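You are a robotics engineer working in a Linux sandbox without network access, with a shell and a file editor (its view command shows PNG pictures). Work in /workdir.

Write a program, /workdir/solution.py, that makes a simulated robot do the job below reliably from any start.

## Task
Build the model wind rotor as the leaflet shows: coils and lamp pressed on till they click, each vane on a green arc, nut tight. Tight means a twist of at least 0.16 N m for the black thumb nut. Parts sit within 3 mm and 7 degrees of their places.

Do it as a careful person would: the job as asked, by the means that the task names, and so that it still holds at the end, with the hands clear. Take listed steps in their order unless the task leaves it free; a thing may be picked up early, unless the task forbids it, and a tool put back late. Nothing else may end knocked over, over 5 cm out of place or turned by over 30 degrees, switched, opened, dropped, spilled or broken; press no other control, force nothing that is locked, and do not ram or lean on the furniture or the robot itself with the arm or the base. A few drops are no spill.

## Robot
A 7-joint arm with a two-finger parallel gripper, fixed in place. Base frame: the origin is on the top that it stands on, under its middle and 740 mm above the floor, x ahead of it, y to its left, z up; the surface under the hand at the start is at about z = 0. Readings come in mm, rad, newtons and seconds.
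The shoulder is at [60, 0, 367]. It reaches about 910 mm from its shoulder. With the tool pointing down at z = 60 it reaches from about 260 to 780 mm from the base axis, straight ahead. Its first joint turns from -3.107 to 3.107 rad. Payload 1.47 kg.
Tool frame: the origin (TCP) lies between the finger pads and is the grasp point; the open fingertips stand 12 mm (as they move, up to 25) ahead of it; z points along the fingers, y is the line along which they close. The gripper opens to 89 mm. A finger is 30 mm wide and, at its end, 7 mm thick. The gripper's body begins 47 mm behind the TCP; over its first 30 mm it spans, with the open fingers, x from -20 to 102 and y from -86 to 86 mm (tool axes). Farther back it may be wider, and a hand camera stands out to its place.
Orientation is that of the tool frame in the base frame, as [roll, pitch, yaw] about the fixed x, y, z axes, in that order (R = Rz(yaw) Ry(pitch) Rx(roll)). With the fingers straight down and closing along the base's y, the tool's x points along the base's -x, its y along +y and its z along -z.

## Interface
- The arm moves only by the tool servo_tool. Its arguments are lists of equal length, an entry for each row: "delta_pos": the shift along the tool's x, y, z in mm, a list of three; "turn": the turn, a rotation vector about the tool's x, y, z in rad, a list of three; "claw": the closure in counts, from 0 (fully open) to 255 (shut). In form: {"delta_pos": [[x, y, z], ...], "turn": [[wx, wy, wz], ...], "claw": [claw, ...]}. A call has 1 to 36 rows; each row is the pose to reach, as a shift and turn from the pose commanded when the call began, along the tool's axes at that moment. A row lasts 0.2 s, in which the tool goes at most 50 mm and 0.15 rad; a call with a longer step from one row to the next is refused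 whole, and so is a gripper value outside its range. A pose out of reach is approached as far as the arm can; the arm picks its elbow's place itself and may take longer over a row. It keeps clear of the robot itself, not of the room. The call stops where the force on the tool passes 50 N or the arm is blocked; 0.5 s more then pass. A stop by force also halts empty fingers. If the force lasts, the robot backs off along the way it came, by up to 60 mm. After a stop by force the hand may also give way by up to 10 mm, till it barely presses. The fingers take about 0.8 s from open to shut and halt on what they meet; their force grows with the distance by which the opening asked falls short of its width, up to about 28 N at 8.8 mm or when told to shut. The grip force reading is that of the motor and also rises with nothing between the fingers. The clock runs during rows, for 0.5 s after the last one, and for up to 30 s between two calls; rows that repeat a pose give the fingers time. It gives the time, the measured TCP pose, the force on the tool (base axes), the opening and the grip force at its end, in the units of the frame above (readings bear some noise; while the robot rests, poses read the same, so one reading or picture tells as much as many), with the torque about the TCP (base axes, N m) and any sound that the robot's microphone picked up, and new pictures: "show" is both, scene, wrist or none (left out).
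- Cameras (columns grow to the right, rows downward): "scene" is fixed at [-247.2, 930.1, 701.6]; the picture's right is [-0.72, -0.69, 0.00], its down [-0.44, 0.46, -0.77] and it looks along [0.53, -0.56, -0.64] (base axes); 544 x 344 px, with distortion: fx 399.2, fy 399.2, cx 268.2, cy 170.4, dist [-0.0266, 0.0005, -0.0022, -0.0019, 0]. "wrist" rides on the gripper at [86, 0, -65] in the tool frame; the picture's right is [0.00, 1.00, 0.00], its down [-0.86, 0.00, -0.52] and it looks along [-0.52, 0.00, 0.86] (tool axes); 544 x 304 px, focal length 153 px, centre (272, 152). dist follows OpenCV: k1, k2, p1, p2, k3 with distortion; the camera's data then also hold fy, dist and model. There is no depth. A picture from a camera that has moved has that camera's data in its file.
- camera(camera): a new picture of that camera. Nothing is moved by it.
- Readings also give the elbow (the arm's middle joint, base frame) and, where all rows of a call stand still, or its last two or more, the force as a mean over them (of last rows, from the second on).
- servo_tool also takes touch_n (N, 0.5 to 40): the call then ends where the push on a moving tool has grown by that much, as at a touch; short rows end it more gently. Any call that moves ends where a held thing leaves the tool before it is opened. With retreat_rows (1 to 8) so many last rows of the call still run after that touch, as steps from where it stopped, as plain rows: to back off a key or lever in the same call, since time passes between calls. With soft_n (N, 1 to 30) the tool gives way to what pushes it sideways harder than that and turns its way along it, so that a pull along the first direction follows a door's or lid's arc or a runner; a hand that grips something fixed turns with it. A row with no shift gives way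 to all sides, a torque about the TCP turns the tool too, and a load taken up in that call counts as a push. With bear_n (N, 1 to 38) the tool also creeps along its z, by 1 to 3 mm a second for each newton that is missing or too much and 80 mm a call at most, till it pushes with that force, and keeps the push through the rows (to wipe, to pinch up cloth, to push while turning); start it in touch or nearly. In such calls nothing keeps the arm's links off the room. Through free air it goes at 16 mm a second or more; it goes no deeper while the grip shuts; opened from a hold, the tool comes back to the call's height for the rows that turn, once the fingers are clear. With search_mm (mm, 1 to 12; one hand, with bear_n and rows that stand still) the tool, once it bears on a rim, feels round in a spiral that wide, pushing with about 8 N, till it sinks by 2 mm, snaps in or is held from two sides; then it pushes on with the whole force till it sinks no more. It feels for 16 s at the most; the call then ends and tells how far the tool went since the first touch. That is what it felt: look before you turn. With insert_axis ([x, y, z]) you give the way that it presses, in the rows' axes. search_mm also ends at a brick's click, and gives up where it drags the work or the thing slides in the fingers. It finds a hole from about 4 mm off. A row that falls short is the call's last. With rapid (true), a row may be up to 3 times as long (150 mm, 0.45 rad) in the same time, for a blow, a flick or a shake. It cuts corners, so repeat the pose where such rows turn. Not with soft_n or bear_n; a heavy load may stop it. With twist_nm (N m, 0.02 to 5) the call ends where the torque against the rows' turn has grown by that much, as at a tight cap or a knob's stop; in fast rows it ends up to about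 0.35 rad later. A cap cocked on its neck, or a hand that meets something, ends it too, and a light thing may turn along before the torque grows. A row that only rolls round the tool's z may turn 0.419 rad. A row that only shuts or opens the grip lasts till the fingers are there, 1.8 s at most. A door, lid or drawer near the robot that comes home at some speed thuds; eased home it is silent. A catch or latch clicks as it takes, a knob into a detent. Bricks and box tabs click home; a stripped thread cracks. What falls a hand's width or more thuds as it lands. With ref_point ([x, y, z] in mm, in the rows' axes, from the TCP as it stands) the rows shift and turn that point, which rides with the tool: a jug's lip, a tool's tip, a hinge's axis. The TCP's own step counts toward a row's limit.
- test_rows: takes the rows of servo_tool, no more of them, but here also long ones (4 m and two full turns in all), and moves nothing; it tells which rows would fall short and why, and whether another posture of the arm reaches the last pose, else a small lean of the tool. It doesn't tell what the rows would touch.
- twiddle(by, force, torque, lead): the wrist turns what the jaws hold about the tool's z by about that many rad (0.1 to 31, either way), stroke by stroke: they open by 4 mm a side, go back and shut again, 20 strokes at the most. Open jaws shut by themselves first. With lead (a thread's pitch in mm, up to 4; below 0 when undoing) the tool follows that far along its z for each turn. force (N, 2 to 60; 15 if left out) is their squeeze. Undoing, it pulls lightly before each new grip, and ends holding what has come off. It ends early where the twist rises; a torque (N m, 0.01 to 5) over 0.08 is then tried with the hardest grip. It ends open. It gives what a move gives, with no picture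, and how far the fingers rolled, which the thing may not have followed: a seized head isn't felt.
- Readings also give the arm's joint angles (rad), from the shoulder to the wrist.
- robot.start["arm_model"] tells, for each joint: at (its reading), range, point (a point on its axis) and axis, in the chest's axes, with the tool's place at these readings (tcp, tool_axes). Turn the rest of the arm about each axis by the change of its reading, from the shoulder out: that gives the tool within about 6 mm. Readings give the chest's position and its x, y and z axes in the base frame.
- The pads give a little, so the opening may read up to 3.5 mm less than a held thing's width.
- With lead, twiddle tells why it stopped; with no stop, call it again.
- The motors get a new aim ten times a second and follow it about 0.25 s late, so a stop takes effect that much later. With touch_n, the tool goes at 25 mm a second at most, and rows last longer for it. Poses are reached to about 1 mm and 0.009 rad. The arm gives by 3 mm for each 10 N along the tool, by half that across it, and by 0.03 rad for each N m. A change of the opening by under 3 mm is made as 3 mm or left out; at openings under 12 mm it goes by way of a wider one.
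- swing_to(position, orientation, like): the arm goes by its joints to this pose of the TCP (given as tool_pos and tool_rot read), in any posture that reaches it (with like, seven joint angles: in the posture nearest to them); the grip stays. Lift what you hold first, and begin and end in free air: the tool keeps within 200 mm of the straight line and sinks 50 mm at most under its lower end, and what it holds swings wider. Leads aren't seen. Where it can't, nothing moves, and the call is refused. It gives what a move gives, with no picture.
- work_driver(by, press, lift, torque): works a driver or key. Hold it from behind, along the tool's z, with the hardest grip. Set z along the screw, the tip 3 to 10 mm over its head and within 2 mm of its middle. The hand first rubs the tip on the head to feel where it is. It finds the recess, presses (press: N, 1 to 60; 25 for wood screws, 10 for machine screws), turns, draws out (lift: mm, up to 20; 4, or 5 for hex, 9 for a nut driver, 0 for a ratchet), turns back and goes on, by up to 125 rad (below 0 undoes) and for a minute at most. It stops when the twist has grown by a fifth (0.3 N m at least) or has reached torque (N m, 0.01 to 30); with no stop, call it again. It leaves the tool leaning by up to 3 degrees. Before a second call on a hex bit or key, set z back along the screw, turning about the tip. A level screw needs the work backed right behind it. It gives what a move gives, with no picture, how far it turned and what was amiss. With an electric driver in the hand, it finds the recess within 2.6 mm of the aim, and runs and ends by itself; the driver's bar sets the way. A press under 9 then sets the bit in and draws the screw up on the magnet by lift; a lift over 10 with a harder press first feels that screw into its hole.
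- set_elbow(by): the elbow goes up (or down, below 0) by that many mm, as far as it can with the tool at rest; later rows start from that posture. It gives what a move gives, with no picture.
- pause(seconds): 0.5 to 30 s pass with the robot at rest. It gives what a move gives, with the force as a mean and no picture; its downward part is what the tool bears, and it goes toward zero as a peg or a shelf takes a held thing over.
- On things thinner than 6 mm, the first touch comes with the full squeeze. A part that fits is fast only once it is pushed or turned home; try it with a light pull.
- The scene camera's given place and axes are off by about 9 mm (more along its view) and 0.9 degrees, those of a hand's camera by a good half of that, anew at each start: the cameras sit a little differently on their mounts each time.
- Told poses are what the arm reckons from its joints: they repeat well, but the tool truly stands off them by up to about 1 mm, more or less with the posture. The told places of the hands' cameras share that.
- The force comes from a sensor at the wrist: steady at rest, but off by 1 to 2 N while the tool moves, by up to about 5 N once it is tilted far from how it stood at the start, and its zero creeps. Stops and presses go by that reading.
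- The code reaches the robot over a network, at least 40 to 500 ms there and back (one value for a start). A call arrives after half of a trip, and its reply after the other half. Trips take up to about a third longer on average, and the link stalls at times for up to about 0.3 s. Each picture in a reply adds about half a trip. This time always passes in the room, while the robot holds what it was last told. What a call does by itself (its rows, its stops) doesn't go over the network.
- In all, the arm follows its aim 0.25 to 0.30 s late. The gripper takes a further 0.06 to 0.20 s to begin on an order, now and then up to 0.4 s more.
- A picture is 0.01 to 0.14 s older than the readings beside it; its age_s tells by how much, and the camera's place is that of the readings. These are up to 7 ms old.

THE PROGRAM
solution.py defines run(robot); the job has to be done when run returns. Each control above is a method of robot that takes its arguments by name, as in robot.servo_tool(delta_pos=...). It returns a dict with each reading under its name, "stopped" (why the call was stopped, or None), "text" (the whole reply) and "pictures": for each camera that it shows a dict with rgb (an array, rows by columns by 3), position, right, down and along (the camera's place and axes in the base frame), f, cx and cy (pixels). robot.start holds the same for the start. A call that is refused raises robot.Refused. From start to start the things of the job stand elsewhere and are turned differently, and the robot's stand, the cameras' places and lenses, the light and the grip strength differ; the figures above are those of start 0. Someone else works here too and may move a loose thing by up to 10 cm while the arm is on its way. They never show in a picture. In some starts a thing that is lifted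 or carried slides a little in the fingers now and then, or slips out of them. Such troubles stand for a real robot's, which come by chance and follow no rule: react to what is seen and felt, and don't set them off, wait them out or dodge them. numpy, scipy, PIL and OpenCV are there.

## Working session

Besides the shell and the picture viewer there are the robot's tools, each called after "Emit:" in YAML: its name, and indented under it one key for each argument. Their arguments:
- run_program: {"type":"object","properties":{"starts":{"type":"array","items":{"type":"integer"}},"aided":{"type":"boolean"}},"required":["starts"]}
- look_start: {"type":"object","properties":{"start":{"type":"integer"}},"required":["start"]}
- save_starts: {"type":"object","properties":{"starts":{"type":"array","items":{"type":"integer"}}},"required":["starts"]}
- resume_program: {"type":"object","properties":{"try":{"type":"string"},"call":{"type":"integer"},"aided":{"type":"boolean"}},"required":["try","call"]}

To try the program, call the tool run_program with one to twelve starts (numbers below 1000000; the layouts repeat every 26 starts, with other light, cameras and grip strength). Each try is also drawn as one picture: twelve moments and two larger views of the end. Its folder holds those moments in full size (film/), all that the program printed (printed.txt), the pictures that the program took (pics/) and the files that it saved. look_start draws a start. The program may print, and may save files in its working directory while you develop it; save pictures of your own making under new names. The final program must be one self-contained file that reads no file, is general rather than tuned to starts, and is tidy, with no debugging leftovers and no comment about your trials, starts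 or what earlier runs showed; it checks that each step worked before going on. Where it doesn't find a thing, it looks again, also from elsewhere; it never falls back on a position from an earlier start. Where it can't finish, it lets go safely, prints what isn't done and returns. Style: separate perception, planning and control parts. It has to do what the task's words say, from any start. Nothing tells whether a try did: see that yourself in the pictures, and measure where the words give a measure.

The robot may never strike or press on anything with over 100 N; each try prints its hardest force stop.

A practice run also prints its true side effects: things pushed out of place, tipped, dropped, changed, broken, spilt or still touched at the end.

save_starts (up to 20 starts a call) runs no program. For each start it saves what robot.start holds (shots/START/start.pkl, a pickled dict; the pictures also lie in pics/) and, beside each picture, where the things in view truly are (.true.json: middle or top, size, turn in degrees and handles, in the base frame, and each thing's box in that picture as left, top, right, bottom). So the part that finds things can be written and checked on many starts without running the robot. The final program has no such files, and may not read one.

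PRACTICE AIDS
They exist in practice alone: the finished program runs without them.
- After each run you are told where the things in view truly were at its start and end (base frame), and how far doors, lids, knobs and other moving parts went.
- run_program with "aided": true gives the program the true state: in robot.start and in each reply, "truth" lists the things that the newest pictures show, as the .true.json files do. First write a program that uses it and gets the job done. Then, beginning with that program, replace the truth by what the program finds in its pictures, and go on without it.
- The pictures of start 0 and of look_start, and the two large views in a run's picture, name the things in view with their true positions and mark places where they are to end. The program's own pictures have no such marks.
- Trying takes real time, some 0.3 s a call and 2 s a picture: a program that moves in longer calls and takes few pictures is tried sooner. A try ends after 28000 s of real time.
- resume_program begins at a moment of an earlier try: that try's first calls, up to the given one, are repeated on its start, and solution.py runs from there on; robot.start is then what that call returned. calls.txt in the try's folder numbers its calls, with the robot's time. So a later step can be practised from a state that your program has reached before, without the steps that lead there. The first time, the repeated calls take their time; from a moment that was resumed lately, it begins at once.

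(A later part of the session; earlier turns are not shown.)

Emit:
run_program:
  starts: [52,53,54,55,56,58,48,77]
  aided: true

```text
start 52: the program ran to its end; ended at 2039 s after 1551 calls; force stops 2, the hardest at 192 N; side effects: none; picture: runs/022_start52/film.png
truly, at the start (base frame, mm): rotor base middle [327.0, 267.0, 92.0], turned -4.0 degrees; brass bearing middle [262.0, 701.0, 17.0], turned 134.0 degrees; black magnet disc middle [305.0, -91.0, 20.0], turned -87.0 degrees; white rotor plate middle [223.0, 28.0, 15.0], turned -87.0 degrees; green rotor plate middle [375.0, 35.0, 15.0], turned -87.0 degrees; spacer tube middle [398.0, -136.0, 41.0], turned 166.0 degrees; red collar middle [268.0, 659.0, 11.0], turned 167.0 degrees; rotor vane middle [329.0, 715.0, 18.0], turned 74.0 degrees; rotor vane middle [394.0, 447.0, 18.0], turned 27.0 degrees; rotor vane middle [477.0, 725.0, 15.0], turned -91.0 degrees; rotor vane middle [436.0, 601.0, 18.0], turned -94.0 degrees; copper coil middle [91.0, 649.0, 9.0], turned 85.0 degrees; copper coil middle [214.0, 672.0, 15.0], turned 37.0 degrees; copper coil middle [183.0, 566.0, 15.0], turned 12.0 degrees; copper coil middle [200.0, 505.0, 15.0], turned 90.0 degrees; yellow signal lamp middle [286.0, 479.0, 16.0], turned 86.0 degrees
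truly, at the end (base frame, mm): rotor base middle [378.0, 430.0, 92.0], turned -2.0 degrees; black magnet disc middle [378.0, 430.0, 57.0], turned -46.0 degrees; white rotor plate middle [378.0, 431.0, 60.0], turned -46.0 degrees; green rotor plate middle [375.0, 35.0, 15.0], turned -87.0 degrees; spacer tube middle [378.0, 430.0, 106.0], turned -114.0 degrees; red collar middle [191.0, 684.0, 11.0], turned 160.0 degrees; rotor vane middle [427.0, 471.0, 67.0], turned 179.0 degrees; rotor vane middle [342.0, 582.0, 57.0], turned 89.0 degrees; rotor vane middle [482.0, 760.0, 15.0], turned -100.0 degrees; rotor vane middle [255.0, 408.0, 10.0], turned 178.0 degrees; yellow signal lamp middle [456.0, 372.0, 39.0], turned -104.0 degrees; black thumb nut middle [298.0, 607.0, 14.0], turned -102.0 degrees
Giving up: there is no way to the vane's place
Not built in: vane, vane, vane, vane, green plate, collar, thumb nut.

start 53: the program did not end by itself; ended at 26 s after 32 calls; force stops 0; side effects: none; picture: runs/022_start53/film.png
truly, at the start (base frame, mm): rotor base middle [309.0, 13.0, 92.0], turned 60.0 degrees; brass bearing middle [265.0, 435.0, 17.0], turned -90.0 degrees; black magnet disc middle [301.0, -348.0, 20.0], turned -92.0 degrees; white rotor plate middle [230.0, -222.0, 15.0], turned -92.0 degrees; green rotor plate middle [382.0, -228.0, 15.0], turned -92.0 degrees; spacer tube middle [430.0, -333.0, 41.0], turned 69.0 degrees; red collar middle [265.0, 375.0, 11.0], turned -90.0 degrees; rotor vane middle [312.0, 499.0, 17.0], turned 165.0 degrees; rotor vane middle [418.0, 342.0, 16.0], turned -61.0 degrees; rotor vane middle [395.0, 490.0, 15.0], turned -64.0 degrees; rotor vane middle [272.0, 221.0, 13.0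], turned -90.0 degrees; copper coil middle [39.0, 363.0, 9.0], turned 118.0 degrees; copper coil middle [207.0, 417.0, 15.0], turned -103.0 degrees; copper coil middle [178.0, 247.0, 15.0], turned 129.0 degrees; copper coil middle [81.0, 288.0, 9.0], turned -145.0 degrees; yellow signal lamp middle [381.0, 199.0, 10.0], turned 78.0 degrees
truly, at the end (base frame, mm): rotor base middle [309.0, 13.0, 92.0], turned 60.0 degrees; brass bearing middle [265.0, 435.0, 17.0], turned -90.0 degrees; black magnet disc middle [301.0, -348.0, 20.0], turned -92.0 degrees; white rotor plate middle [230.0, -222.0, 15.0], turned -92.0 degrees; green rotor plate middle [382.0, -228.0, 15.0], turned -92.0 degrees; spacer tube middle [430.0, -333.0, 41.0], turned 69.0 degrees; red collar middle [265.0, 375.0, 11.0], turned -90.0 degrees; rotor vane middle [312.0, 499.0, 17.0], turned 165.0 degrees; rotor vane middle [418.0, 342.0, 16.0], turned -61.0 degrees; rotor vane middle [395.0, 490.0, 15.0], turned -64.0 degrees; rotor vane middle [272.0, 221.0, 13.0], turned -90.0 degrees; copper coil middle [39.0, 363.0, 9.0], turned 118.0 degrees; copper coil middle [207.0, 417.0, 15.0], turned -103.0 degrees; copper coil middle [178.0, 247.0, 15.0], turned 129.0 degrees; copper coil middle [81.0, 288.0, 9.0], turned -145.0 degrees; yellow signal lamp middle [381.0, 199.0, 10.0], turned 78.0 degrees

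start 54: the program crashed; ended at 2133 s after 1611 calls; force stops 0; side effects: none; picture: runs/022_start54/film.png
truly, at the start (base frame, mm): rotor base middle [358.0, 15.0, 92.0], turned -92.0 degrees; brass bearing middle [265.0, 385.0, 17.0], turned -90.0 degrees; black magnet disc middle [279.0, -340.0, 20.0], turned -102.0 degrees; white rotor plate middle [230.0, -204.0, 15.0], turned -102.0 degrees; green rotor plate middle [379.0, -234.0, 15.0], turned -102.0 degrees; spacer tube middle [396.0, -385.0, 41.0], turned 75.0 degrees; red collar middle [269.0, 332.0, 11.0], turned -96.0 degrees; rotor vane middle [517.0, 339.0, 11.0], turned -64.0 degrees; rotor vane middle [389.0, 155.0, 20.0], turned -137.0 degrees; rotor vane middle [426.0, 423.0, 20.0], turned 49.0 degrees; rotor vane middle [270.0, 290.0, 16.0], turned 55.0 degrees; copper coil middle [180.0, 407.0, 15.0], turned -77.0 degrees; copper coil middle [104.0, 352.0, 9.0], turned -44.0 degrees; copper coil middle [179.0, 207.0, 15.0], turned 95.0 degrees; copper coil middle [79.0, 292.0, 9.0], turned -56.0 degrees; yellow signal lamp middle [405.0, 294.0, 16.0], turned 66.0 degrees
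truly, at the end (base frame, mm): rotor base middle [358.0, 15.0, 92.0], turned -92.0 degrees; black magnet disc middle [358.0, 15.0, 57.0], turned -3.0 degrees; white rotor plate middle [357.0, 14.0, 60.0], turned -93.0 degrees; green rotor plate middle [379.0, -234.0, 15.0], turned -102.0 degrees; spacer tube middle [358.0, 15.0, 106.0], turned 112.0 degrees; red collar middle [268.0, 332.0, 11.0], turned -96.0 degrees; rotor vane middle [458.0, 77.0, 10.0], turned 178.0 degrees; rotor vane middle [359.0, -33.0, 100.0], turned 88.0 degrees; rotor vane middle [403.0, 17.0, 100.0], turned 178.0 degrees; rotor vane middle [470.0, 34.0, 12.0], turned -1.0 degrees; copper coil middle [385.0, 40.0, 31.0], turned -5.0 degrees; copper coil middle [333.0, 42.0, 31.0], turned -42.0 degrees; yellow signal lamp middle [300.0, -63.0, 39.0], turned -16.0 degrees; black thumb nut middle [229.0, 130.0, 8.0], turned 62.0 degrees; leaflet middle [587.0, -11.0, 133.0], turned -90.0 degrees; vane board middle [313.0, 295.0, 7.0], turned -90.0 degrees
 line 75, in <module>
  File "solution.py", line 2324, in run
    work()
    ~~~~^^
  File "solution.py", line 2293, in build
    self.persist(self.add_next)
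    ~~~~~~~~~~~~^^^^^^^^^^^^^^^
  File "solution.py", line 2311, in persist
    work()
    ~~~~^^
  File "solution.py", line 2281, in add_next
    {LAMP: self.clip_on, COIL: self.clip_on, NUT: self.start_nut}.get(shape, self.stack)(shape, self.goal_for(shape))
    ~~~~~~~~~~~~~~~~~~~~~~~~~~~~~~~~~~~~~~~~~~~~~~~~~~~~~~~~~~~~~~~~~~~~~~~~~~~~~~~~~~~~^^^^^^^^^^^^^^^^^^^^^^^^^^^^^
  File "solution.py", line 2219, in stack
    part, scene = self.install(shape, goal), self.scene
                  ~~~~~~~~~~~~^^^^^^^^^^^^^
  File "solution.py", line 2188, in install
    self.fetch(shape, goal)
    ~~~~~~~~~~^^^^^^^^^^^^^
  File "solution.py", line 2127, in fetch
    or self.make_room(things)):
       ~~~~~~~~~~~~~~^^^^^^^^
  File "solution.py", line 2139, in make_room
    or any(self.pull(thing) for thing in sorted(low, key=lambda thing: remoteness(thing.middle))))
       ~~~^^^^^^^^^^^^^^^^^^^^^^^^^^^^^^^^^^^^^^^^^^^^^^^^^^^^^^^^^^^^^^^^^^^^^^^^^^^^^^^^^^^^^^^
  File "solution.py", line 2139, in <genexpr>
    or any(self.pull(thing) for thing in sorted(low, key=lambda thing: remoteness(thing.middle))))
           ~~~~~~~~~^^^^^^^
  File "solution.py", line 1944, in pull
    arm.feel(shifted(pose, -EZ * 22), 3)
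    ~~~~~~~~^^^^^^^^^^^^^^^^^^^^^^^^^^^^
  File "solution.py", line 1561, in feel
    return self.follow([pose], speed, touch_n=force, **options)
           ~~~~~~~~~~~^^^^^^^^^^^^^^^^^^^^^^^^^^^^^^^^^^^^^^^^^
  File "solution.py", line 1550, in follow
    if not self.send(rows[:count], **options):
           ~~~~~~~~~^^^^^^^^^^^^^^^^^^^^^^^^^
  File "solution.py", line 1535, in send
    self.act("servo_tool", **self.rows(poses), **options)
    ~~~~~~~~^^^^^^^^^^^^^^^^^^^^^^^^^^^^^^^^^^^^^^^^^^^^^
  File "solution.py", line 1521, in act
    self.read(getattr(self.robot, control)(**arguments))
    ~~~~~~~~~^^^^^^^^^^^^^^^^^^^^^^^^^^^^^^^^^^^^^^^^^^^
  File "solution.py", line 1512, in read
    DBG.reply(reply)  #DBG
    ~~~~~~~~~^^^^^^^
  File "solution.py", line 196, in reply
    if DBG.time > 3200 or DBG.points and DBG.time > DBG.points[list(DBG.points)[-1]]['time'] + 900: raise RuntimeError('CAP')  #DBG
                                                                                                    ^^^^^^^^^^^^^^^^^^^^^^^^^
RuntimeError: CAP

start 55: the program did not end by itself; ended at 28 s after 33 calls; force stops 0; side effects: none; picture: runs/022_start55/film.png
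truly, at the start (base frame, mm): rotor base middle [350.0, 31.0, 92.0], turned -85.0 degrees; brass bearing middle [265.0, 435.0, 17.0], turned -90.0 degrees; black magnet disc middle [312.0, -366.0, 20.0], turned -88.0 degrees; white rotor plate middle [232.0, -246.0, 15.0], turned -88.0 degrees; green rotor plate middle [384.0, -240.0, 15.0], turned -88.0 degrees; spacer tube middle [440.0, -335.0, 41.0], turned -180.0 degrees; red collar middle [281.0, 378.0, 11.0], turned 83.0 degrees; rotor vane middle [472.0, 406.0, 13.0], turned 179.0 degrees; rotor vane middle [244.0, 246.0, 18.0], turned 64.0 degrees; rotor vane middle [335.0, 478.0, 20.0], turned -171.0 degrees; rotor vane middle [349.0, 288.0, 24.0], turned -79.0 degrees; copper coil middle [50.0, 407.0, 9.0], turned -156.0 degrees; copper coil middle [184.0, 351.0, 15.0], turned 180.0 degrees; copper coil middle [181.0, 238.0, 15.0], turned -34.0 degrees; copper coil middle [31.0, 228.0, 9.0], turned 132.0 degrees; yellow signal lamp middle [243.0, 179.0, 10.0], turned 17.0 degrees
truly, at the end (base frame, mm): rotor base middle [350.0, 31.0, 92.0], turned -85.0 degrees; brass bearing middle [265.0, 435.0, 17.0], turned -90.0 degrees; black magnet disc middle [312.0, -366.0, 20.0], turned -88.0 degrees; white rotor plate middle [232.0, -246.0, 15.0], turned -88.0 degrees; green rotor plate middle [384.0, -240.0, 15.0], turned -88.0 degrees; spacer tube middle [440.0, -335.0, 41.0], turned -180.0 degrees; red collar middle [281.0, 378.0, 11.0], turned 83.0 degrees; rotor vane middle [472.0, 406.0, 13.0], turned 179.0 degrees; rotor vane middle [244.0, 246.0, 18.0], turned 64.0 degrees; rotor vane middle [335.0, 478.0, 20.0], turned -171.0 degrees; rotor vane middle [349.0, 288.0, 24.0], turned -79.0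 degrees; copper coil middle [50.0, 407.0, 9.0], turned -156.0 degrees; copper coil middle [184.0, 351.0, 15.0], turned 180.0 degrees; copper coil middle [181.0, 238.0, 15.0], turned -34.0 degrees; copper coil middle [31.0, 228.0, 9.0], turned 132.0 degrees; yellow signal lamp middle [243.0, 179.0, 10.0], turned 17.0 degrees

start 56: the program ran to its end; ended at 2015 s after 1591 calls; force stops 0; side effects: none; picture: runs/022_start56/film.png
truly, at the start (base frame, mm): rotor base middle [272.0, -219.0, 92.0], turned -49.0 degrees; brass bearing middle [530.0, 155.0, 17.0], turned -135.0 degrees; black magnet disc middle [1.0, -422.0, 20.0], turned -130.0 degrees; white rotor plate middle [21.0, -279.0, 15.0], turned -130.0 degrees; green rotor plate middle [138.0, -377.0, 15.0], turned -130.0 degrees; spacer tube middle [45.0, -498.0, 41.0], turned -103.0 degrees; red collar middle [488.0, 113.0, 11.0], turned -135.0 degrees; rotor vane middle [651.0, 150.0, 15.0], turned 88.0 degrees; rotor vane middle [421.0, -69.0, 18.0], turned 105.0 degrees; rotor vane middle [673.0, 77.0, 13.0], turned -145.0 degrees; rotor vane middle [580.0, -47.0, 18.0], turned -154.0 degrees; copper coil middle [366.0, 279.0, 9.0], turned 153.0 degrees; copper coil middle [499.0, 194.0, 15.0], turned 138.0 degrees; copper coil middle [377.0, 168.0, 9.0], turned 113.0 degrees; copper coil middle [332.0, 73.0, 15.0], turned -90.0 degrees; yellow signal lamp middle [312.0, -2.0, 10.0], turned 78.0 degrees
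truly, at the end (base frame, mm): rotor base middle [272.0, -216.0, 92.0], turned -49.0 degrees; black magnet disc middle [271.0, -217.0, 57.0], turned -148.0 degrees; white rotor plate middle [271.0, -217.0, 60.0], turned -151.0 degrees; green rotor plate middle [138.0, -377.0, 15.0], turned -130.0 degrees; spacer tube middle [271.0, -217.0, 106.0], turned 172.0 degrees; red collar middle [488.0, 113.0, 11.0], turned -135.0 degrees; rotor vane middle [237.0, -311.0, 35.0], turned 83.0 degrees; rotor vane middle [259.0, -149.0, 67.0], turned 130.0 degrees; rotor vane middle [559.0, 84.0, 57.0], turned -135.0 degrees; rotor vane middle [271.0, -263.0, 67.0], turned -114.0 degrees; copper coil middle [309.0, -219.0, 31.0], turned 107.0 degrees; copper coil middle [275.0, -179.0, 31.0], turned 118.0 degrees; black thumb nut middle [461.0, -111.0, 10.0], turned 155.0 degrees; vane board middle [502.0, 57.0, 7.0], turned -135.0 degrees
Giving up: the vane didn't go into the plate
Not built in: vane, vane, vane, green plate, collar, thumb nut.

start 58: the program crashed; ended at 2002 s after 1575 calls; force stops 0; side effects: rotor vane is still touched; picture: runs/022_start58/film.png
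truly, at the start (base frame, mm): rotor base middle [401.0, -28.0, 92.0], turned -18.0 degrees; brass bearing middle [672.0, 297.0, 17.0], turned -135.0 degrees; black magnet disc middle [152.0, -285.0, 20.0], turned -129.0 degrees; white rotor plate middle [172.0, -142.0, 15.0], turned -129.0 degrees; green rotor plate middle [289.0, -239.0, 15.0], turned -129.0 degrees; spacer tube middle [226.0, -368.0, 41.0], turned -129.0 degrees; red collar middle [629.0, 254.0, 11.0], turned -135.0 degrees; rotor vane middle [717.0, 55.0, 13.0], turned -33.0 degrees; rotor vane middle [571.0, 214.0, 16.0], turned -17.0 degrees; rotor vane middle [835.0, 187.0, 19.0], turned -114.0 degrees; rotor vane middle [663.0, 168.0, 16.0], turned -131.0 degrees; copper coil middle [480.0, 402.0, 9.0], turned 33.0 degrees; copper coil middle [517.0, 348.0, 9.0], turned 147.0 degrees; copper coil middle [477.0, 302.0, 9.0], turned 6.0 degrees; copper coil middle [494.0, 235.0, 15.0], turned 147.0 degrees; yellow signal lamp middle [598.0, 164.0, 17.0], turned -85.0 degrees
truly, at the end (base frame, mm): rotor base middle [400.0, -13.0, 92.0], turned -17.0 degrees; black magnet disc middle [400.0, -13.0, 57.0], turned -9.0 degrees; white rotor plate middle [400.0, -14.0, 60.0], turned -99.0 degrees; green rotor plate middle [410.0, 137.0, 14.0], turned 14.0 degrees; spacer tube middle [400.0, -13.0, 107.0], turned -69.0 degrees; red collar middle [631.0, 256.0, 11.0], turned -135.0 degrees; rotor vane middle [485.0, 68.0, 14.0], turned 76.0 degrees; rotor vane middle [398.0, -60.0, 100.0], turned 81.0 degrees; rotor vane middle [434.0, 20.0, 104.0], turned -114.0 degrees; rotor vane middle [516.0, 126.0, 18.0], turned 5.0 degrees; copper coil middle [383.0, 19.0, 31.0], turned 7.0 degrees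; yellow signal lamp middle [460.0, -90.0, 39.0], turned 28.0 degrees; black thumb nut middle [565.0, 63.0, 8.0], turned 119.0 degrees; leaflet middle [618.0, -209.0, 133.0], turned -135.0 degrees; vane board middle [645.0, 199.0, 7.0], turned -135.0 degrees; disc board middle [196.0, -233.0, 13.0], turned -129.0 degrees
Traceback (most recent call last):
  File "solution.py", line 2324, in run
    work()
    ~~~~^^
  File "solution.py", line 2293, in build
    self.persist(self.add_next)
    ~~~~~~~~~~~~^^^^^^^^^^^^^^^
  File "solution.py", line 2311, in persist
    work()
    ~~~~^^
  File "solution.py", line 2281, in add_next
    {LAMP: self.clip_on, COIL: self.clip_on, NUT: self.start_nut}.get(shape, self.stack)(shape, self.goal_for(shape))
    ~~~~~~~~~~~~~~~~~~~~~~~~~~~~~~~~~~~~~~~~~~~~~~~~~~~~~~~~~~~~~~~~~~~~~~~~~~~~~~~~~~~~^^^^^^^^^^^^^^^^^^^^^^^^^^^^^
  File "solution.py", line 2219, in stack
    part, scene = self.install(shape, goal), self.scene
                  ~~~~~~~~~~~~^^^^^^^^^^^^^
  File "solution.py", line 2189, in install
    return self.put(goal)
           ~~~~~~~~^^^^^^
  File "solution.py", line 1928, in put
    elif not self.plug(target, VANE_PROBES):
             ~~~~~~~~~^^^^^^^^^^^^^^^^^^^^^
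  File "solution.py", line 1888, in plug
    heights.append(probe(offset))
                   ~~~~~^^^^^^^^
  File "solution.py", line 1883, in probe
    self.sink(target, -2, force)
    ~~~~~~~~~^^^^^^^^^^^^^^^^^^^
  File "solution.py", line 1855, in sink
    free = arm.feel(shifted(arm.aim, EZ * (height - self.height_over(target))), force)
  File "solution.py", line 1561, in feel
    return self.follow([pose], speed, touch_n=force, **options)
           ~~~~~~~~~~~^^^^^^^^^^^^^^^^^^^^^^^^^^^^^^^^^^^^^^^^^
  File "solution.py", line 1550, in follow
    if not self.send(rows[:count], **options):
           ~~~~~~~~~^^^^^^^^^^^^^^^^^^^^^^^^^
  File "solution.py", line 1535, in send
    self.act("servo_tool", **self.rows(poses), **options)
    ~~~~~~~~^^^^^^^^^^^^^^^^^^^^^^^^^^^^^^^^^^^^^^^^^^^^^
  File "solution.py", line 1521, in act
    self.read(getattr(self.robot, control)(**arguments))
    ~~~~~~~~~^^^^^^^^^^^^^^^^^^^^^^^^^^^^^^^^^^^^^^^^^^^
  File "solution.py", line 1512, in read
    DBG.reply(reply)  #DBG
    ~~~~~~~~~^^^^^^^
  File "solution.py", line 196, in reply
    if DBG.time > 3200 or DBG.points and DBG.time > DBG.points[list(DBG.points)[-1]]['time'] + 900: raise RuntimeError('CAP')  #DBG
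                                                                                                    ^^^^^^^^^^^^^^^^^^^^^^^^^
RuntimeError: CAP

start 48: the program ran to its end; ended at 1066 s after 679 calls; force stops 0; side effects: none; picture: runs/022_start48/film.png
truly, at the start (base frame, mm): rotor base middle [333.0, 110.0, 92.0], turned -1.0 degrees; brass bearing middle [281.0, 476.0, 17.0], turned 155.0 degrees; black magnet disc middle [269.0, -324.0, 20.0], turned -99.0 degrees; white rotor plate middle [212.0, -191.0, 15.0], turned -99.0 degrees; green rotor plate middle [363.0, -214.0, 15.0], turned -99.0 degrees; spacer tube middle [381.0, -338.0, 41.0], turned 11.0 degrees; red collar middle [265.0, 425.0, 11.0], turned -90.0 degrees; rotor vane middle [324.0, 560.0, 10.0], turned -86.0 degrees; rotor vane middle [377.0, 257.0, 13.0], turned -89.0 degrees; rotor vane middle [422.0, 383.0, 21.0], turned -177.0 degrees; rotor vane middle [323.0, 334.0, 23.0], turned 80.0 degrees; copper coil middle [16.0, 488.0, 9.0], turned 17.0 degrees; copper coil middle [57.0, 412.0, 9.0], turned -86.0 degrees; copper coil middle [52.0, 322.0, 9.0], turned -157.0 degrees; copper coil middle [183.0, 380.0, 15.0], turned 58.0 degrees; yellow signal lamp middle [301.0, 306.0, 16.0], turned 95.0 degrees
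truly, at the end (base frame, mm): rotor base middle [333.0, 110.0, 92.0], turned -1.0 degrees; brass bearing middle [281.0, 476.0, 17.0], turned 155.0 degrees; black magnet disc middle [269.0, -324.0, 20.0], turned -99.0 degrees; white rotor plate middle [212.0, -191.0, 15.0], turned -99.0 degrees; green rotor plate middle [363.0, -214.0, 15.0], turned -99.0 degrees; spacer tube middle [381.0, -338.0, 41.0], turned 11.0 degrees; red collar middle [265.0, 425.0, 11.0], turned -90.0 degrees; rotor vane middle [324.0, 560.0, 10.0], turned -86.0 degrees; rotor vane middle [377.0, 257.0, 13.0], turned -89.0 degrees; rotor vane middle [422.0, 383.0, 21.0], turned -177.0 degrees; rotor vane middle [336.0, 455.0, 57.0], turned -90.0 degrees; copper coil middle [371.0, 119.0, 31.0], turned -21.0 degrees; copper coil middle [50.0, -296.0, 9.0], turned -176.0 degrees; copper coil middle [371.0, 150.0, 31.0], turned -173.0 degrees; copper coil middle [-15.0, 331.0, 9.0], turned -115.0 degrees; yellow signal lamp middle [412.0, 54.0, 39.0], turned -38.0 degrees
Giving up: there is no way to the coil's place
Not built in: coil, coil, coil, coil, bearing, magnet disc, white plate, spacer tube, vane, vane, vane, vane, green plate, collar, thumb nut.

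start 77: the program ran to its end; ended at 311 s after 265 calls; force stops 0; side effects: none; picture: runs/022_start77/film.png
truly, at the start (base frame, mm): rotor base middle [266.0, -157.0, 92.0], turned -93.0 degrees; brass bearing middle [264.0, 314.0, 17.0], turned -21.0 degrees; black magnet disc middle [282.0, -505.0, 20.0], turned -89.0 degrees; white rotor plate middle [204.0, -383.0, 15.0], turned -89.0 degrees; green rotor plate middle [356.0, -381.0, 15.0], turned -89.0 degrees; spacer tube middle [371.0, -538.0, 41.0], turned 27.0 degrees; red collar middle [265.0, 225.0, 11.0], turned -90.0 degrees; rotor vane middle [426.0, 224.0, 29.0], turned 90.0 degrees; rotor vane middle [275.0, 98.0, 16.0], turned -72.0 degrees; rotor vane middle [387.0, 311.0, 19.0], turned -41.0 degrees; rotor vane middle [478.0, 192.0, 15.0], turned 157.0 degrees; copper coil middle [218.0, 306.0, 15.0], turned -46.0 degrees; copper coil middle [140.0, 279.0, 9.0], turned 167.0 degrees; copper coil middle [187.0, 166.0, 15.0], turned -51.0 degrees; copper coil middle [199.0, 40.0, 9.0], turned 3.0 degrees; yellow signal lamp middle [433.0, 196.0, 16.0], turned 30.0 degrees
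truly, at the end (base frame, mm): rotor base middle [266.0, -157.0, 92.0], turned -93.0 degrees; brass bearing middle [264.0, 314.0, 17.0], turned -21.0 degrees; black magnet disc middle [282.0, -505.0, 20.0], turned -89.0 degrees; white rotor plate middle [204.0, -383.0, 15.0], turned -89.0 degrees; green rotor plate middle [356.0, -381.0, 15.0], turned -89.0 degrees; spacer tube middle [371.0, -538.0, 41.0], turned 27.0 degrees; red collar middle [265.0, 225.0, 11.0], turned -90.0 degrees; rotor vane middle [426.0, 224.0, 29.0], turned 90.0 degrees; rotor vane middle [275.0, 98.0, 16.0], turned -72.0 degrees; rotor vane middle [387.0, 311.0, 19.0], turned -41.0 degrees; rotor vane middle [478.0, 192.0, 15.0], turned 157.0 degrees; copper coil middle [218.0, 306.0, 15.0], turned -46.0 degrees; copper coil middle [140.0, 279.0, 9.0], turned 167.0 degrees; copper coil middle [187.0, 166.0, 15.0], turned -51.0 degrees; copper coil middle [199.0, 40.0, 9.0], turned 3.0 degrees; yellow signal lamp middle [433.0, 196.0, 16.0], turned 30.0 degrees
Giving up: a part was not where it had been
Not built in: lamp, coil, coil, coil, coil, bearing, magnet disc, white plate, spacer tube, vane, vane, vane, vane, green plate, collar, thumb nut.
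```

```bash
cd /workdir; dmesg 2>/dev/null | tail -5; ls runs/022_start53; cat runs/022_start53/printed.txt | tail; free -m; cat dev/say.sh; for s in 52 54 56 58 48 77; do echo == $s; grep -c . runs/022_start$s/say.txt; grep -E "SETBACK|=====" runs/022_start$s/say.txt | cut -c1-100 | awk '{$2=""; printf "%s; ", $0}' | sed 's/SETBACK/!/g; s/=====//g'; echo; done
```

```text
calls.txt
film
film.png
pics
printed.txt
solution.py
               total        used        free      shared  buff/cache   available
Mem:            3984         329        3684          13         189        3654
Swap:              0           0           0
#!/bin/bash
# say.sh run start [width]
grep -v -e 'refit base' -e 'refit vane board' -e 'refit disc board' -e "> \['hardest press[^,]*,[^,]*$" /workdir/runs/$(printf %03d $1)_start$2/say.txt | sed "s/, 'hardest press[^']*'//; s/; the commanded pose is now the measured one//; s/the tool went since the first touch/went/; s/, 'stopped in row 2: it sank and bears again, or is held from two sides'/ SANK/; s/np.float64//g; s/np.True_/U/g; s/np.False_/L/g; s/array//g; s/\.\([ ]\|\]\)/\1/g; s/\[ /[/g; s/^\([0-9]*\)\.[0-9]/\1/" | cut -c1-${3:-170}
== 52
446
0.0   -1 survey; 94.7   0 clear; 94.7   1 lamp; 166.7   2 coil; 213.9   3 coil; 290.3   4 coil; 353.6   5 coil; 421.2   6 bearing; 481.9   7 magnet disc; 540.7   8 white plate; 591.5   9 spacer tube; 641.8   10 vane; 726.0  ! the base has been moved; 763.9  ! the fingers missed the vane; 801.9  ! the fingers missed the vane; 852.4  ! the base has been moved; 938.8  ! the base has been moved; 947.3  ! the base has been moved; 1008.1  ! a part was not where it had been; 1031.2   11 vane; 1100.3  ! the vane is no longer where it was; 1216.6  ! the vane is no longer where it was; 1314.6   12 vane; 1372.1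  ! the vane is no longer where it was; 1434.3  ! a part was not where it had been; 1440.5  ! the base has been moved; 1552.3  ! the base has been moved; 1574.7  ! the base has been moved; 1665.2  ! the base has been moved; 1773.5  ! the arm was stopped on its way; 1785.8  ! the arm was stopped on its way; 1820.0  ! the fingers met something on their way to the vane; 1855.0  ! the fingers met something on their way to the vane; 1957.4  ! the vane doesn't sit in its place; 1996.2  ! there is no way to the vane's place; 1996.2   17 end; 1996.2  ! there is no way to the vane's place; 2038.8   17 end; 
== 54
502
0.0   -1 survey; 99.4   0 clear; 99.4   1 lamp; 159.8   2 coil; 214.9   3 coil; 234.0  ! the base has been moved; 294.2  ! the coil didn't click; 301.9  ! the base has been moved; 402.8   4 coil; 454.7   5 coil; 562.2   6 bearing; 639.6   7 magnet disc; 646.8  ! the base has been moved; 650.2  ! the base has been moved; 718.6   8 white plate; 774.8   9 spacer tube; 836.4   10 vane; 925.1   11 vane; 1124.4   12 vane; 1231.9   13 vane; 1329.6  ! the base has been moved; 1335.4  ! the base has been moved; 1359.8  ! the vane is no longer where it was; 1371.1  ! the base has been moved; 1376.5  ! the base has been moved; 1393.4  ! the base has been moved; 1410.0  ! the base has been moved; 1437.4  ! the base has been moved; 1487.7  ! the base has been moved; 1516.2   11 vane; 1550.7  ! a part was not where it had been; 1644.4  ! the arm was stopped on its way; 1680.5  ! the vane doesn't sit in its place; 1730.2  ! a part was not where it had been; 1850.4   11 vane; 1947.4   12 vane; 1986.7  ! a part was not where it had been; 2132.7   17 end; 
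== 56
480
0.0   -1 survey; 101.7   0 clear; 101.7   1 lamp; 178.0   2 coil; 228.7   3 coil; 291.8   4 coil; 354.9   5 coil; 418.7   6 bearing; 477.0   7 magnet disc; 493.2  ! the base has been moved; 567.4  ! the magnet disc didn't go on; 574.8  ! the base has been moved; 662.6   8 white plate; 716.5   9 spacer tube; 787.1   10 vane; 823.0  ! a part was not where it had been; 865.9  ! the base has been moved; 870.2  ! the base has been moved; 959.2  ! the base has been moved; 987.1  ! the base has been moved; 1052.9   11 vane; 1149.8   12 vane; 1227.8  ! the base has been moved; 1258.4  ! the vane doesn't sit in its place; 1355.9  ! the base has been moved; 1387.6  ! the base has been moved; 1406.1  ! the base has been moved; 1454.0  ! a part was not where it had been; 1635.0  ! the vane didn't go into the plate; 1753.7  ! the vane didn't go into the plate; 1760.1  ! the base has been moved; 1768.2  ! the base has been moved; 1800.5  ! the base has been moved; 1979.1  ! the vane didn't go into the plate; 1979.1   17 end; 1979.1  ! there is no way to the vane's place; 2014.8   17 end; 
== 58
481
0.0   -1 survey; 96.8   0 clear; 96.8   1 lamp; 159.0   2 coil; 214.6   3 coil; 277.3   4 coil; 362.9   5 coil; 442.6   6 bearing; 499.9   7 magnet disc; 550.9   8 white plate; 576.8  ! there is no way to the white plate's place; 617.3   9 spacer tube; 697.9   10 vane; 793.0   11 vane; 878.6   12 vane; 965.8   13 vane; 1100.8   14 green plate; 1114.9  ! the base has been moved; 1163.7  ! the base has been moved; 1201.6  ! the fingers met something on their way to the vane; 1237.5  ! the fingers met something on their way to the vane; 1279.2  ! there is no way to the vane's place; 1361.8  ! a part was not where it had been; 1454.4  ! the vane doesn't sit in its place; 1492.3  ! the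 fingers met something on their way to the vane; 1626.2  ! the vane doesn't sit in its place; 1708.6  ! a part was not where it had been; 1737.6  ! the base has been moved; 1845.9   11 vane; 1876.2  ! the fingers met something on their way to the vane; 1882.1  ! the base has been moved; 2001.7   17 end; 
== 48
232
0.0   -1 survey; 99.6   0 clear; 99.6   1 lamp; 242.2   2 coil; 268.2  ! the base has been moved; 345.1  ! the coil didn't click; 479.3  ! there is no way to the coil's place; 530.4  ! there is no way to press the coil; 559.4  ! the base has been moved; 599.9  ! the base has been moved; 707.9  ! there is no way to the coil's place; 735.2  ! the base has been moved; 740.2  ! the base has been moved; 863.5  ! there is no way to the coil's place; 957.4  ! there is no way to the coil's place; 1037.7  ! there is no way to the coil's place; 1037.7   17 end; 1066.0   17 end; 
== 77
62
0.0   -1 survey; 108.8   0 clear; 108.8   1 lamp; 122.8  ! a part was not where it had been; 171.2  ! a part was not where it had been; 184.8  ! a part was not where it had been; 199.9  ! a part was not where it had been; 211.7  ! a part was not where it had been; 226.9  ! a part was not where it had been; 238.8  ! a part was not where it had been; 254.1  ! a part was not where it had been; 265.9  ! a part was not where it had been; 280.4  ! a part was not where it had been; 292.1  ! a part was not where it had been; 307.3  ! a part was not where it had been; 307.3   17 end; 311.0   17 end; 
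```

```bash
cd /workdir && for s in 52 54 56 58 48 77; do echo == $s; grep -c "track base" runs/022_start$s/say.txt; grep -B1 "the base has been moved" runs/022_start$s/say.txt | grep track | head -3 | cut -c1-150;  grep -B2 "no longer where" runs/022_start$s/say.txt | grep -E "track|pre" | cut -c1-150; done; dev/say.sh 22 77 200 | head -24; tail -3 runs/022_start53/calls.txt | cut -c1-200
```

```text
== 52
61
726.0 #72 track base 0.38 0.66 [-17.7 24.5 -0. ] ERR[-17.2 24. 0.5] yaw -2.5 tilt 0
852.4 #91 track base 0.35 0.58 [ 27.6 -20.6 0. ] ERR[10.4 3.4 0.5] yaw 1.2 tilt 0
938.8 #103 track base 0.29 0.82 [-13. -17.3 0. ] ERR[ -2.6 -13.8 0.5] yaw -0.1 tilt 0
1100.3 #131 pre 0.09 ERR[-4.8 3.8 8.7] yaw -0.7 tilt 90 [ 0.8 1. -0.1 1.8 -1. -0.6 0.2] cost 1.76 1.51
1216.6 #143 pre 0.16 ERR[-9. 4.1 5.5] yaw -0.2 tilt 90 [ 0.9 0.9 -0. 1.8 -0.6 -0.3 -0.2] cost 3.54 3.19
1372.1 #163 pre 0.11 ERR[-8.6 4.3 6.1] yaw 0.1 tilt 90 [ 0.8 0.9 0. 1.8 -0.8 -0.3 -0. ] cost 2.87 2.54
== 54
87
234.0 #32 track base 0.44 0.72 [ 9.5 -13.9 -0. ] ERR[ 8.1 -13. 0.5] yaw 0.4 tilt 0
301.9 #41 track base 0.14 0.78 [-8.3 13.3 -0. ] ERR[-0.2 0.3 0.5] yaw -0.8 tilt 0
646.8 #67 track base 0.27 0.66 [-70.8 -26.8 0. ] ERR[-71.2 -27.3 0.5] yaw -0.8 tilt 0
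1359.8 #138 pre 0.12 ERR[-0.1 -0.6 0. ] yaw 1.7 tilt 180 [-0.3 -0.3 0.3 2.8 -0.2 0.7 -1.4] cost 0.0 0.0
== 56
51
493.2 #48 track base 0.31 0.78 [ 3. 12.8 -0. ] ERR[ 3.1 12.7 0.5] yaw 0.5 tilt 0
574.8 #57 track base 0.16 0.61 [ -3.9 -13.2 -0. ] ERR[-0.8 -0.5 0.5] yaw 0.3 tilt 0
865.9 #94 track base 0.42 0.63 [-32. 35.8 0. ] ERR[-32.9 34.8 0.5] yaw -1.3 tilt 0
== 58
64
1114.9 #115 track base 0.21 0.68 [ -7.8 119.2 -0. ] ERR[ -7.7 119.2 0.5] yaw -6.4 tilt 0
1163.7 #124 track base 0.1 0.55 [ 86.6 -19.8 -0. ] ERR[75. 85.3 0.5] yaw -13.1 tilt 0
1737.6 #213 track base 0.17 0.56 [-79.5 -81.9 -0. ] ERR[-4.5 3.4 0.5] yaw 6.4 tilt 0
== 48
52
268.2 #36 track base 0.43 0.7 [ 11.6 -13.2 0. ] ERR[ 6.7 -7.3 0.5] yaw 0.7 tilt 0
559.4 #63 track base 0.37 0.8 [ 6.6 -13.7 0. ] ERR[ 8.9 -13.1 0.5] yaw -1.1 tilt 0
599.9 #70 track base 0.13 0.64 [-10.2 11.5 -0. ] ERR[-1.2 -1.6 0.5] yaw 0.0 tilt 0
== 77
3
0 #-1 ===== -1 survey
22 #10 stock [-3.9 1.4 0.9 -0 -0 -0 ] [('whi', [62, 13, 4]), ('mag', [48, 4, 3]), ('van', [73, 59, 50, 47]), ('lam', [12, 5]), ('lam', [9, 7, 6, 6, 5, 4, 3, 3]), ('coi', [50, 49, 42, 37, 32, 8, 5, 5, 
65 #13 track base 0.32 0.79 [1.9 1.4 -0 ] ERR[-0.1 0.5 0.5] yaw -0.8 tilt 0
69 #14 calibrated [-5.1 3.7 1.3] [-1.5 0.1 -0 ] [56.8 67.8 69.7 73.8] [56, 13, 14, 14, 56, 56, 56, 11, 11]
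101 #17 base [265.3 -157.1 0 ] -93.7 0.86 ERR[-0.7 -0.1 0.5] yaw -0.7 tilt 0
108 #19 track base 0.29 0.88 [0.2 2.9 0 ] ERR[-0.4 2.8 0.5] yaw -1.1 tilt 0
108 #19 inspect spacer tube -> spacer tube 0.47 [370.3 -538 41.5] [0.4 0.3 -0 ] level ERR[-0.7 0 0.5] tilt 0
108 #19 ===== 0 clear
108 #19 ===== 1 lamp
122 #21 inspect lamp -> bearing 0.7 [263.7 313.6 16.5] [-1.4 3.1 -5.5] level ERR[-0.3 -0.4 -0.5] tilt 0
122 #21 SETBACK a part was not where it had been
126 #23 track base 0.35 0.83 [-1.2 -5.5 -0 ] ERR[-1.8 -5.6 0.5] yaw -0.8 tilt 0
136 #26 inspect lamp -> lamp 0.24 [107.3 536.8 16 ] [1 -0.7 -0 ] level ERR[-325.7 340.8 0 ] tilt 98
146 #29 candidates [(([187., 580., 10]), L, (0.38)), (([167., 606., 10]), L, (0.37)), (([107., 537., 16]), U, (0.33)), (([57., 541., 16]), U, (0.32)), (([99., 562., 10]), L, (0.3))]
161 #31 inspect lamp -> lamp 0.27 [187 580.4 17.4] [-0.2 0.6 7.2]  ERR[-246 384.4 1.4] tilt 98
166 #33 inspect lamp -> bearing 0.4 [173.6 606 13.1] [6.8 -0.5 2.8]  ERR[-90.4 292 -3.9] tilt 0
171 #35 inspect lamp -> bearing 0.42 [107.7 534.4 21.7] [1 -2.7 5.7]  ERR[-156.3 220.4 4.7] tilt 0
171 #35 SETBACK a part was not where it had been
178 #38 round lamp 1 0.16 [-1.8 -0.5 0.2] ERR[-265.8 412.5 -2.7] tilt 98
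178 #38 round bearing 2 0.47 [1.7 -0.7 -3.7] ERR[-154.6 219.7 0.9] tilt 0
184 #40 inspect lamp -> bearing 0.71 [263.3 313.5 16.5] [-0.4 0.2 -5.5] level ERR[-0.7 -0.5 -0.5] tilt 0
184 #40 SETBACK a part was not where it had been
191 #43 round vane 1 0.94 [2.9 -2 -5.9] ERR[1.6 -1.9 -4.3] yaw 0.7 tilt 93
199 #45 inspect lamp -> bearing 0.44 [108.4 533.9 19.1] [3.6 3.2 0.7]  ERR[-155.6 219.9 2.1] tilt 0
30 25.0 s swing_to
31 25.2 s test_rows
32 25.4 s camera
```

```bash
cd /workdir && cat dev/lib.py dev/sh.py dev/ed.py; cat dev/mock.py | head -80
```

```text
import pickle,sys,glob,time
sys.path.insert(0,'/workdir/dev')
_f=['a_geometry','dbg']+sorted(g[13:-3] for g in glob.glob('/workdir/src/[b-z]_*.py'))
for _n in _f: exec(compile(open(f'/workdir/src/{_n}.py').read(),f'/workdir/src/{_n}.py','exec'))
def load(run,s): return pickle.load(open(f'/workdir/runs/{run:03d}_start{s}/log.pkl','rb'))
def sheet(ims,n,name='a'):
    ims=list(ims)
    while len(ims)%n: ims.append(ims[0]*0)
    cv2.imwrite(f'/workdir/v/{name}.png',np.vstack([np.hstack(ims[i:i+n]) for i in range(0,len(ims),n)])[...,::-1])
def swivel(q):
    e,w,T=arm_chain(q); a=unit(w-SHOULDER); up=unit(EZ-a*a[2]); e=e-SHOULDER
    return math.atan2(e@np.cross(a,up),e@up)
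SETS=[(11,s) for s in (2,6,16,25)]+[(12,s) for s in (26,27,29,31,34,37,38,43)]
SH=dict(base=BASE,bearing=BEARING,magnet=DISC,white=WHITE_PLATE,green=GREEN_PLATE,tube=TUBE,collar=COLLAR,coil=COIL,nut=NUT,lamp=LAMP); SH['rotor vane']=VANE; SH['vane board']=VANE_BOARD
def shape_of(name):
    for k,s in SH.items():
        if k in name: return s
def getviews(run,s):
    L=load(run,s); cam=Camera(L[0],L[0]['pose']); V=[]
    for i,l in enumerate(L):
        v=View(cam,l,l['opening']); v.tag=l['tag']; v.truth=l['truth']; v.i=i; V.append(v)
    return cam,V
def truths(V):
    T={}
    for v in V:
        for t in v.truth or []: T.setdefault((t['name'],tuple(t['centre'])),t)
    return list(T.values())
def flat_thing(t): return Thing(shape_of(t['name']),flat_pose(at_height(t['centre'],t['foot_top_z'][0]),t['yaw']*DEG))
def crop(v,thing,size=200,label='',dots=True,pad=5,others=(),gamma=.7):
    u=v.project(carry(thing.pose,thing.shape.points)); lo,hi=u.min(0).clip(0,544)-pad,u.max(0).clip(0,[544,304])+pad; c=(lo+hi)/2; s=size/(hi-lo).max()
    im=cv2.warpAffine(v.rgb,np.array([[s,0,size/2-s*c[0]],[0,s,size/2-s*c[1]]]),(size,size),flags=cv2.INTER_CUBIC)
    im=(255*(im.clip(0,255)/255.)**gamma).astype('u1')
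    if dots:
        for p in v.project(v.outline(thing,others)[0]):
            x,y=np.round((p-c)*s+size/2).astype(int)
            if 0<=x<size and 0<=y<size: im[y:y+1+(size>250),x:x+1+(size>250)]=(255,0,255)
    cv2.putText(im,label,(2,12),0,.4,(255,255,0)); return im
NM={v.name:v for v in list(globals().values()) if isinstance(v,Shape)}
def worlds():
    W={s%26:[Thing(NM[n],p) for n,p in r[1]] for s,r in pickle.load(open('/workdir/dev/stock.pkl','rb')).items() if s!=25}
    for f in sorted(glob.glob('/workdir/runs/*/points.pkl')):
        P=pickle.load(open(f,'rb'))
        if 1 in P and len(P[1]['things'])>=21: W[int(f.split('start')[1].split('/')[0].split('_')[0])%26]=DBG.scene(P[1]).things
    return W
def points(run,s): return pickle.load(open(f'/workdir/runs/{run:03d}_start{s}/points.pkl','rb'))
# sh.py size run:start:idx[:dots] ... : crops round the held/noted thing
import os
exec(open('/workdir/dev/lib.py').read())
NM={v.name:v for v in list(globals().values()) if isinstance(v,Shape)}
@functools.cache
def opened(run,s):
    cam,V=getviews(run,s); L=load(run,s); P=pickle.load(open(f'/workdir/runs/{run:03d}_start{s}/points.pkl','rb')); vars(cam).update(P[max(P)]['camera']); return cam,V,L,P
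if __name__=='__main__':
    ims=[]; size=int(sys.argv[1])
    for a in sys.argv[2:]:
        a=a.split(':'); run,s,i=map(int,a[:3]); cam,V,L,P=opened(run,s); v,l=V[i],L[i]
        if 'shape' in l and a[3:]!=['w']:
            t=Thing(NM[l['shape']],v.tool@l['load'] if 'load' in l else l['thing']); ims.append(crop(v,t,size,':'.join(a)+l['tag'],a[3:]!=['0'],pad=int(os.environ.get("PAD",30))))
        else: ims.append(cv2.resize((255*(v.rgb[:,120:424]/255)**.7).astype('u1'),(size,size),interpolation=cv2.INTER_CUBIC))
    sheet(ims,min(len(ims),1280//size))
def sub(f,pairs):
    s=open('/workdir/src/'+f).read()
    for a,b in pairs:
        if isinstance(a,tuple): i=s.index(a[0]); j=s.index(a[1],i) if a[1] else len(s); s=s[:i]+b+s[j:]
        else:
            assert a in s,(f,a); s=s.replace(a,b)
    open('/workdir/src/'+f,'w').write(s)
import os
# flow/planning test with a kinematic stand-in for the robot and perception stubbed out
exec(open('/workdir/dev/lib.py').read())
NM={v.name:v for v in list(globals().values()) if isinstance(v,Shape)}
class Mock:
    class Refused(Exception): pass
    def __init__(s):
        st=pickle.load(open('/workdir/shots/0/start.pkl','rb')); s.start=st; s.T=make_pose(st['tool_pos'],Rotation.from_euler('xyz',st['tool_rot']).as_matrix()); s.o=89; s.t=0; s.n=0
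        s.pic=st['pictures']['wrist']; s.mount=inverse(s.T)@told_pose(s.pic); s.w=0
    def rep(s,text=''):
        s.n+=1; q=posture(s.T)
        return {'time':round(s.t,1),'tool_pos':place_of(s.T),'tool_rot':Rotation.from_matrix(s.T[:3,:3]).as_euler('xyz'),'ft_force':[0,0,0],'torque':[0,0,0],'opening':s.o,'joint angles':np.zeros(7) if q is None else q,'text':text,'stopped':None}
    def servo_tool(s,delta_pos,turn,claw,**k):
        if sys._getframe(5).f_code.co_name=='start_nut' and k.get('touch_n')==3 and delta_pos[-1][2]<-3: return s.rep()
        s.T=s.T@make_pose(delta_pos[-1],rotation(turn[-1])); s.t+=.2*len(claw)+.8
        f=sys._getframe(); 
        while f and f.f_code.co_name not in('take','press'): f=f.f_back
        if claw[-1]<255: s.w=0
        elif f and f.f_code.co_name=='take': s.w=f.f_locals['grip'].width
        s.o=max(s.w,90*(1-claw[-1]/255)); return s.rep('heard: snap' if f and f.f_code.co_name=='press' else '')
    def test_rows(s,**k): return {}
    def twiddle(s,**k): s.T=shifted(s.T,-EZ*6); return dict(s.rep(),stopped='torque asked')
    def pause(s,**k): return s.rep()
    def swing_to(s,position,orientation,like): s.T=make_pose(position,Rotation.from_euler('xyz',orientation).as_matrix()); s.t+=2; return s.rep()
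    def camera(s,camera):
        P=s.T@s.mount; return {'pictures':{'wrist':dict(s.pic,position=P[:3,3],right=P[:3,0],down=P[:3,1],along=P[:3,2])}}
def fit(*a,**k): pass
def agreement(*a): return .8
def credit(*a): return .8
def calibrate(*a): return True
def face_base(*a): pass
def held_pose(h,*a): return h.pose
def take_white(*a): pass
def settle(shape,poses,*a,**k): return .8,Thing(shape,poses[0])
def close_fit(thing,*a): return (.8 if thing in sys._getframe(2).f_locals["scene"].things else .6),Thing(thing.shape,thing.pose)
def candidates(*a): return []
def track(*a): return None
def find_leaflet(v,sc): return [t for t in WORLD if t.shape is LEAFLET][0]
def take_stock(v,sc,w,*a): sc.things+=[Thing(t.shape,t.pose) for t in WORLD if t.shape in w and not sc.all(t.shape)]
def one(s):
    global WORLD
    import signal; signal.signal(signal.SIGALRM,lambda *a:(_ for _ in ()).throw(TimeoutError())); signal.alarm(int(os.environ.get("T",150)))
    WORLD=W[s]; DBG.lines.clear(); DBG.log.clear(); m=Mock(); t=time.time(); DBG.save=lambda:0
    import io,contextlib; o=io.StringIO()
    with contextlib.redirect_stdout(o):
        try: run(m)
        except TimeoutError: print('TIMEOUT')
    pickle.dump(DBG.points,open(f'/tmp/mock{s}.pkl','wb')); DBG.points={}
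    signal.alarm(0); open(f'/tmp/mock{s}.txt','w').write('\n'.join(DBG.lines))
    print(s,'cpu %.0f sim %.0f calls %d pics %d noroute %d'%(time.time()-t,m.t,m.n,len(DBG.log),sum('no route' in l for l in DBG.lines)),' | '.join(o.getvalue().split('\n'))[:300],flush=True)
W=worlds()
if __name__=='__main__':
    from multiprocessing import Pool
    with Pool(2) as p: p.map(one,[int(a) for a in sys.argv[1:]] or sorted(W),1)
```

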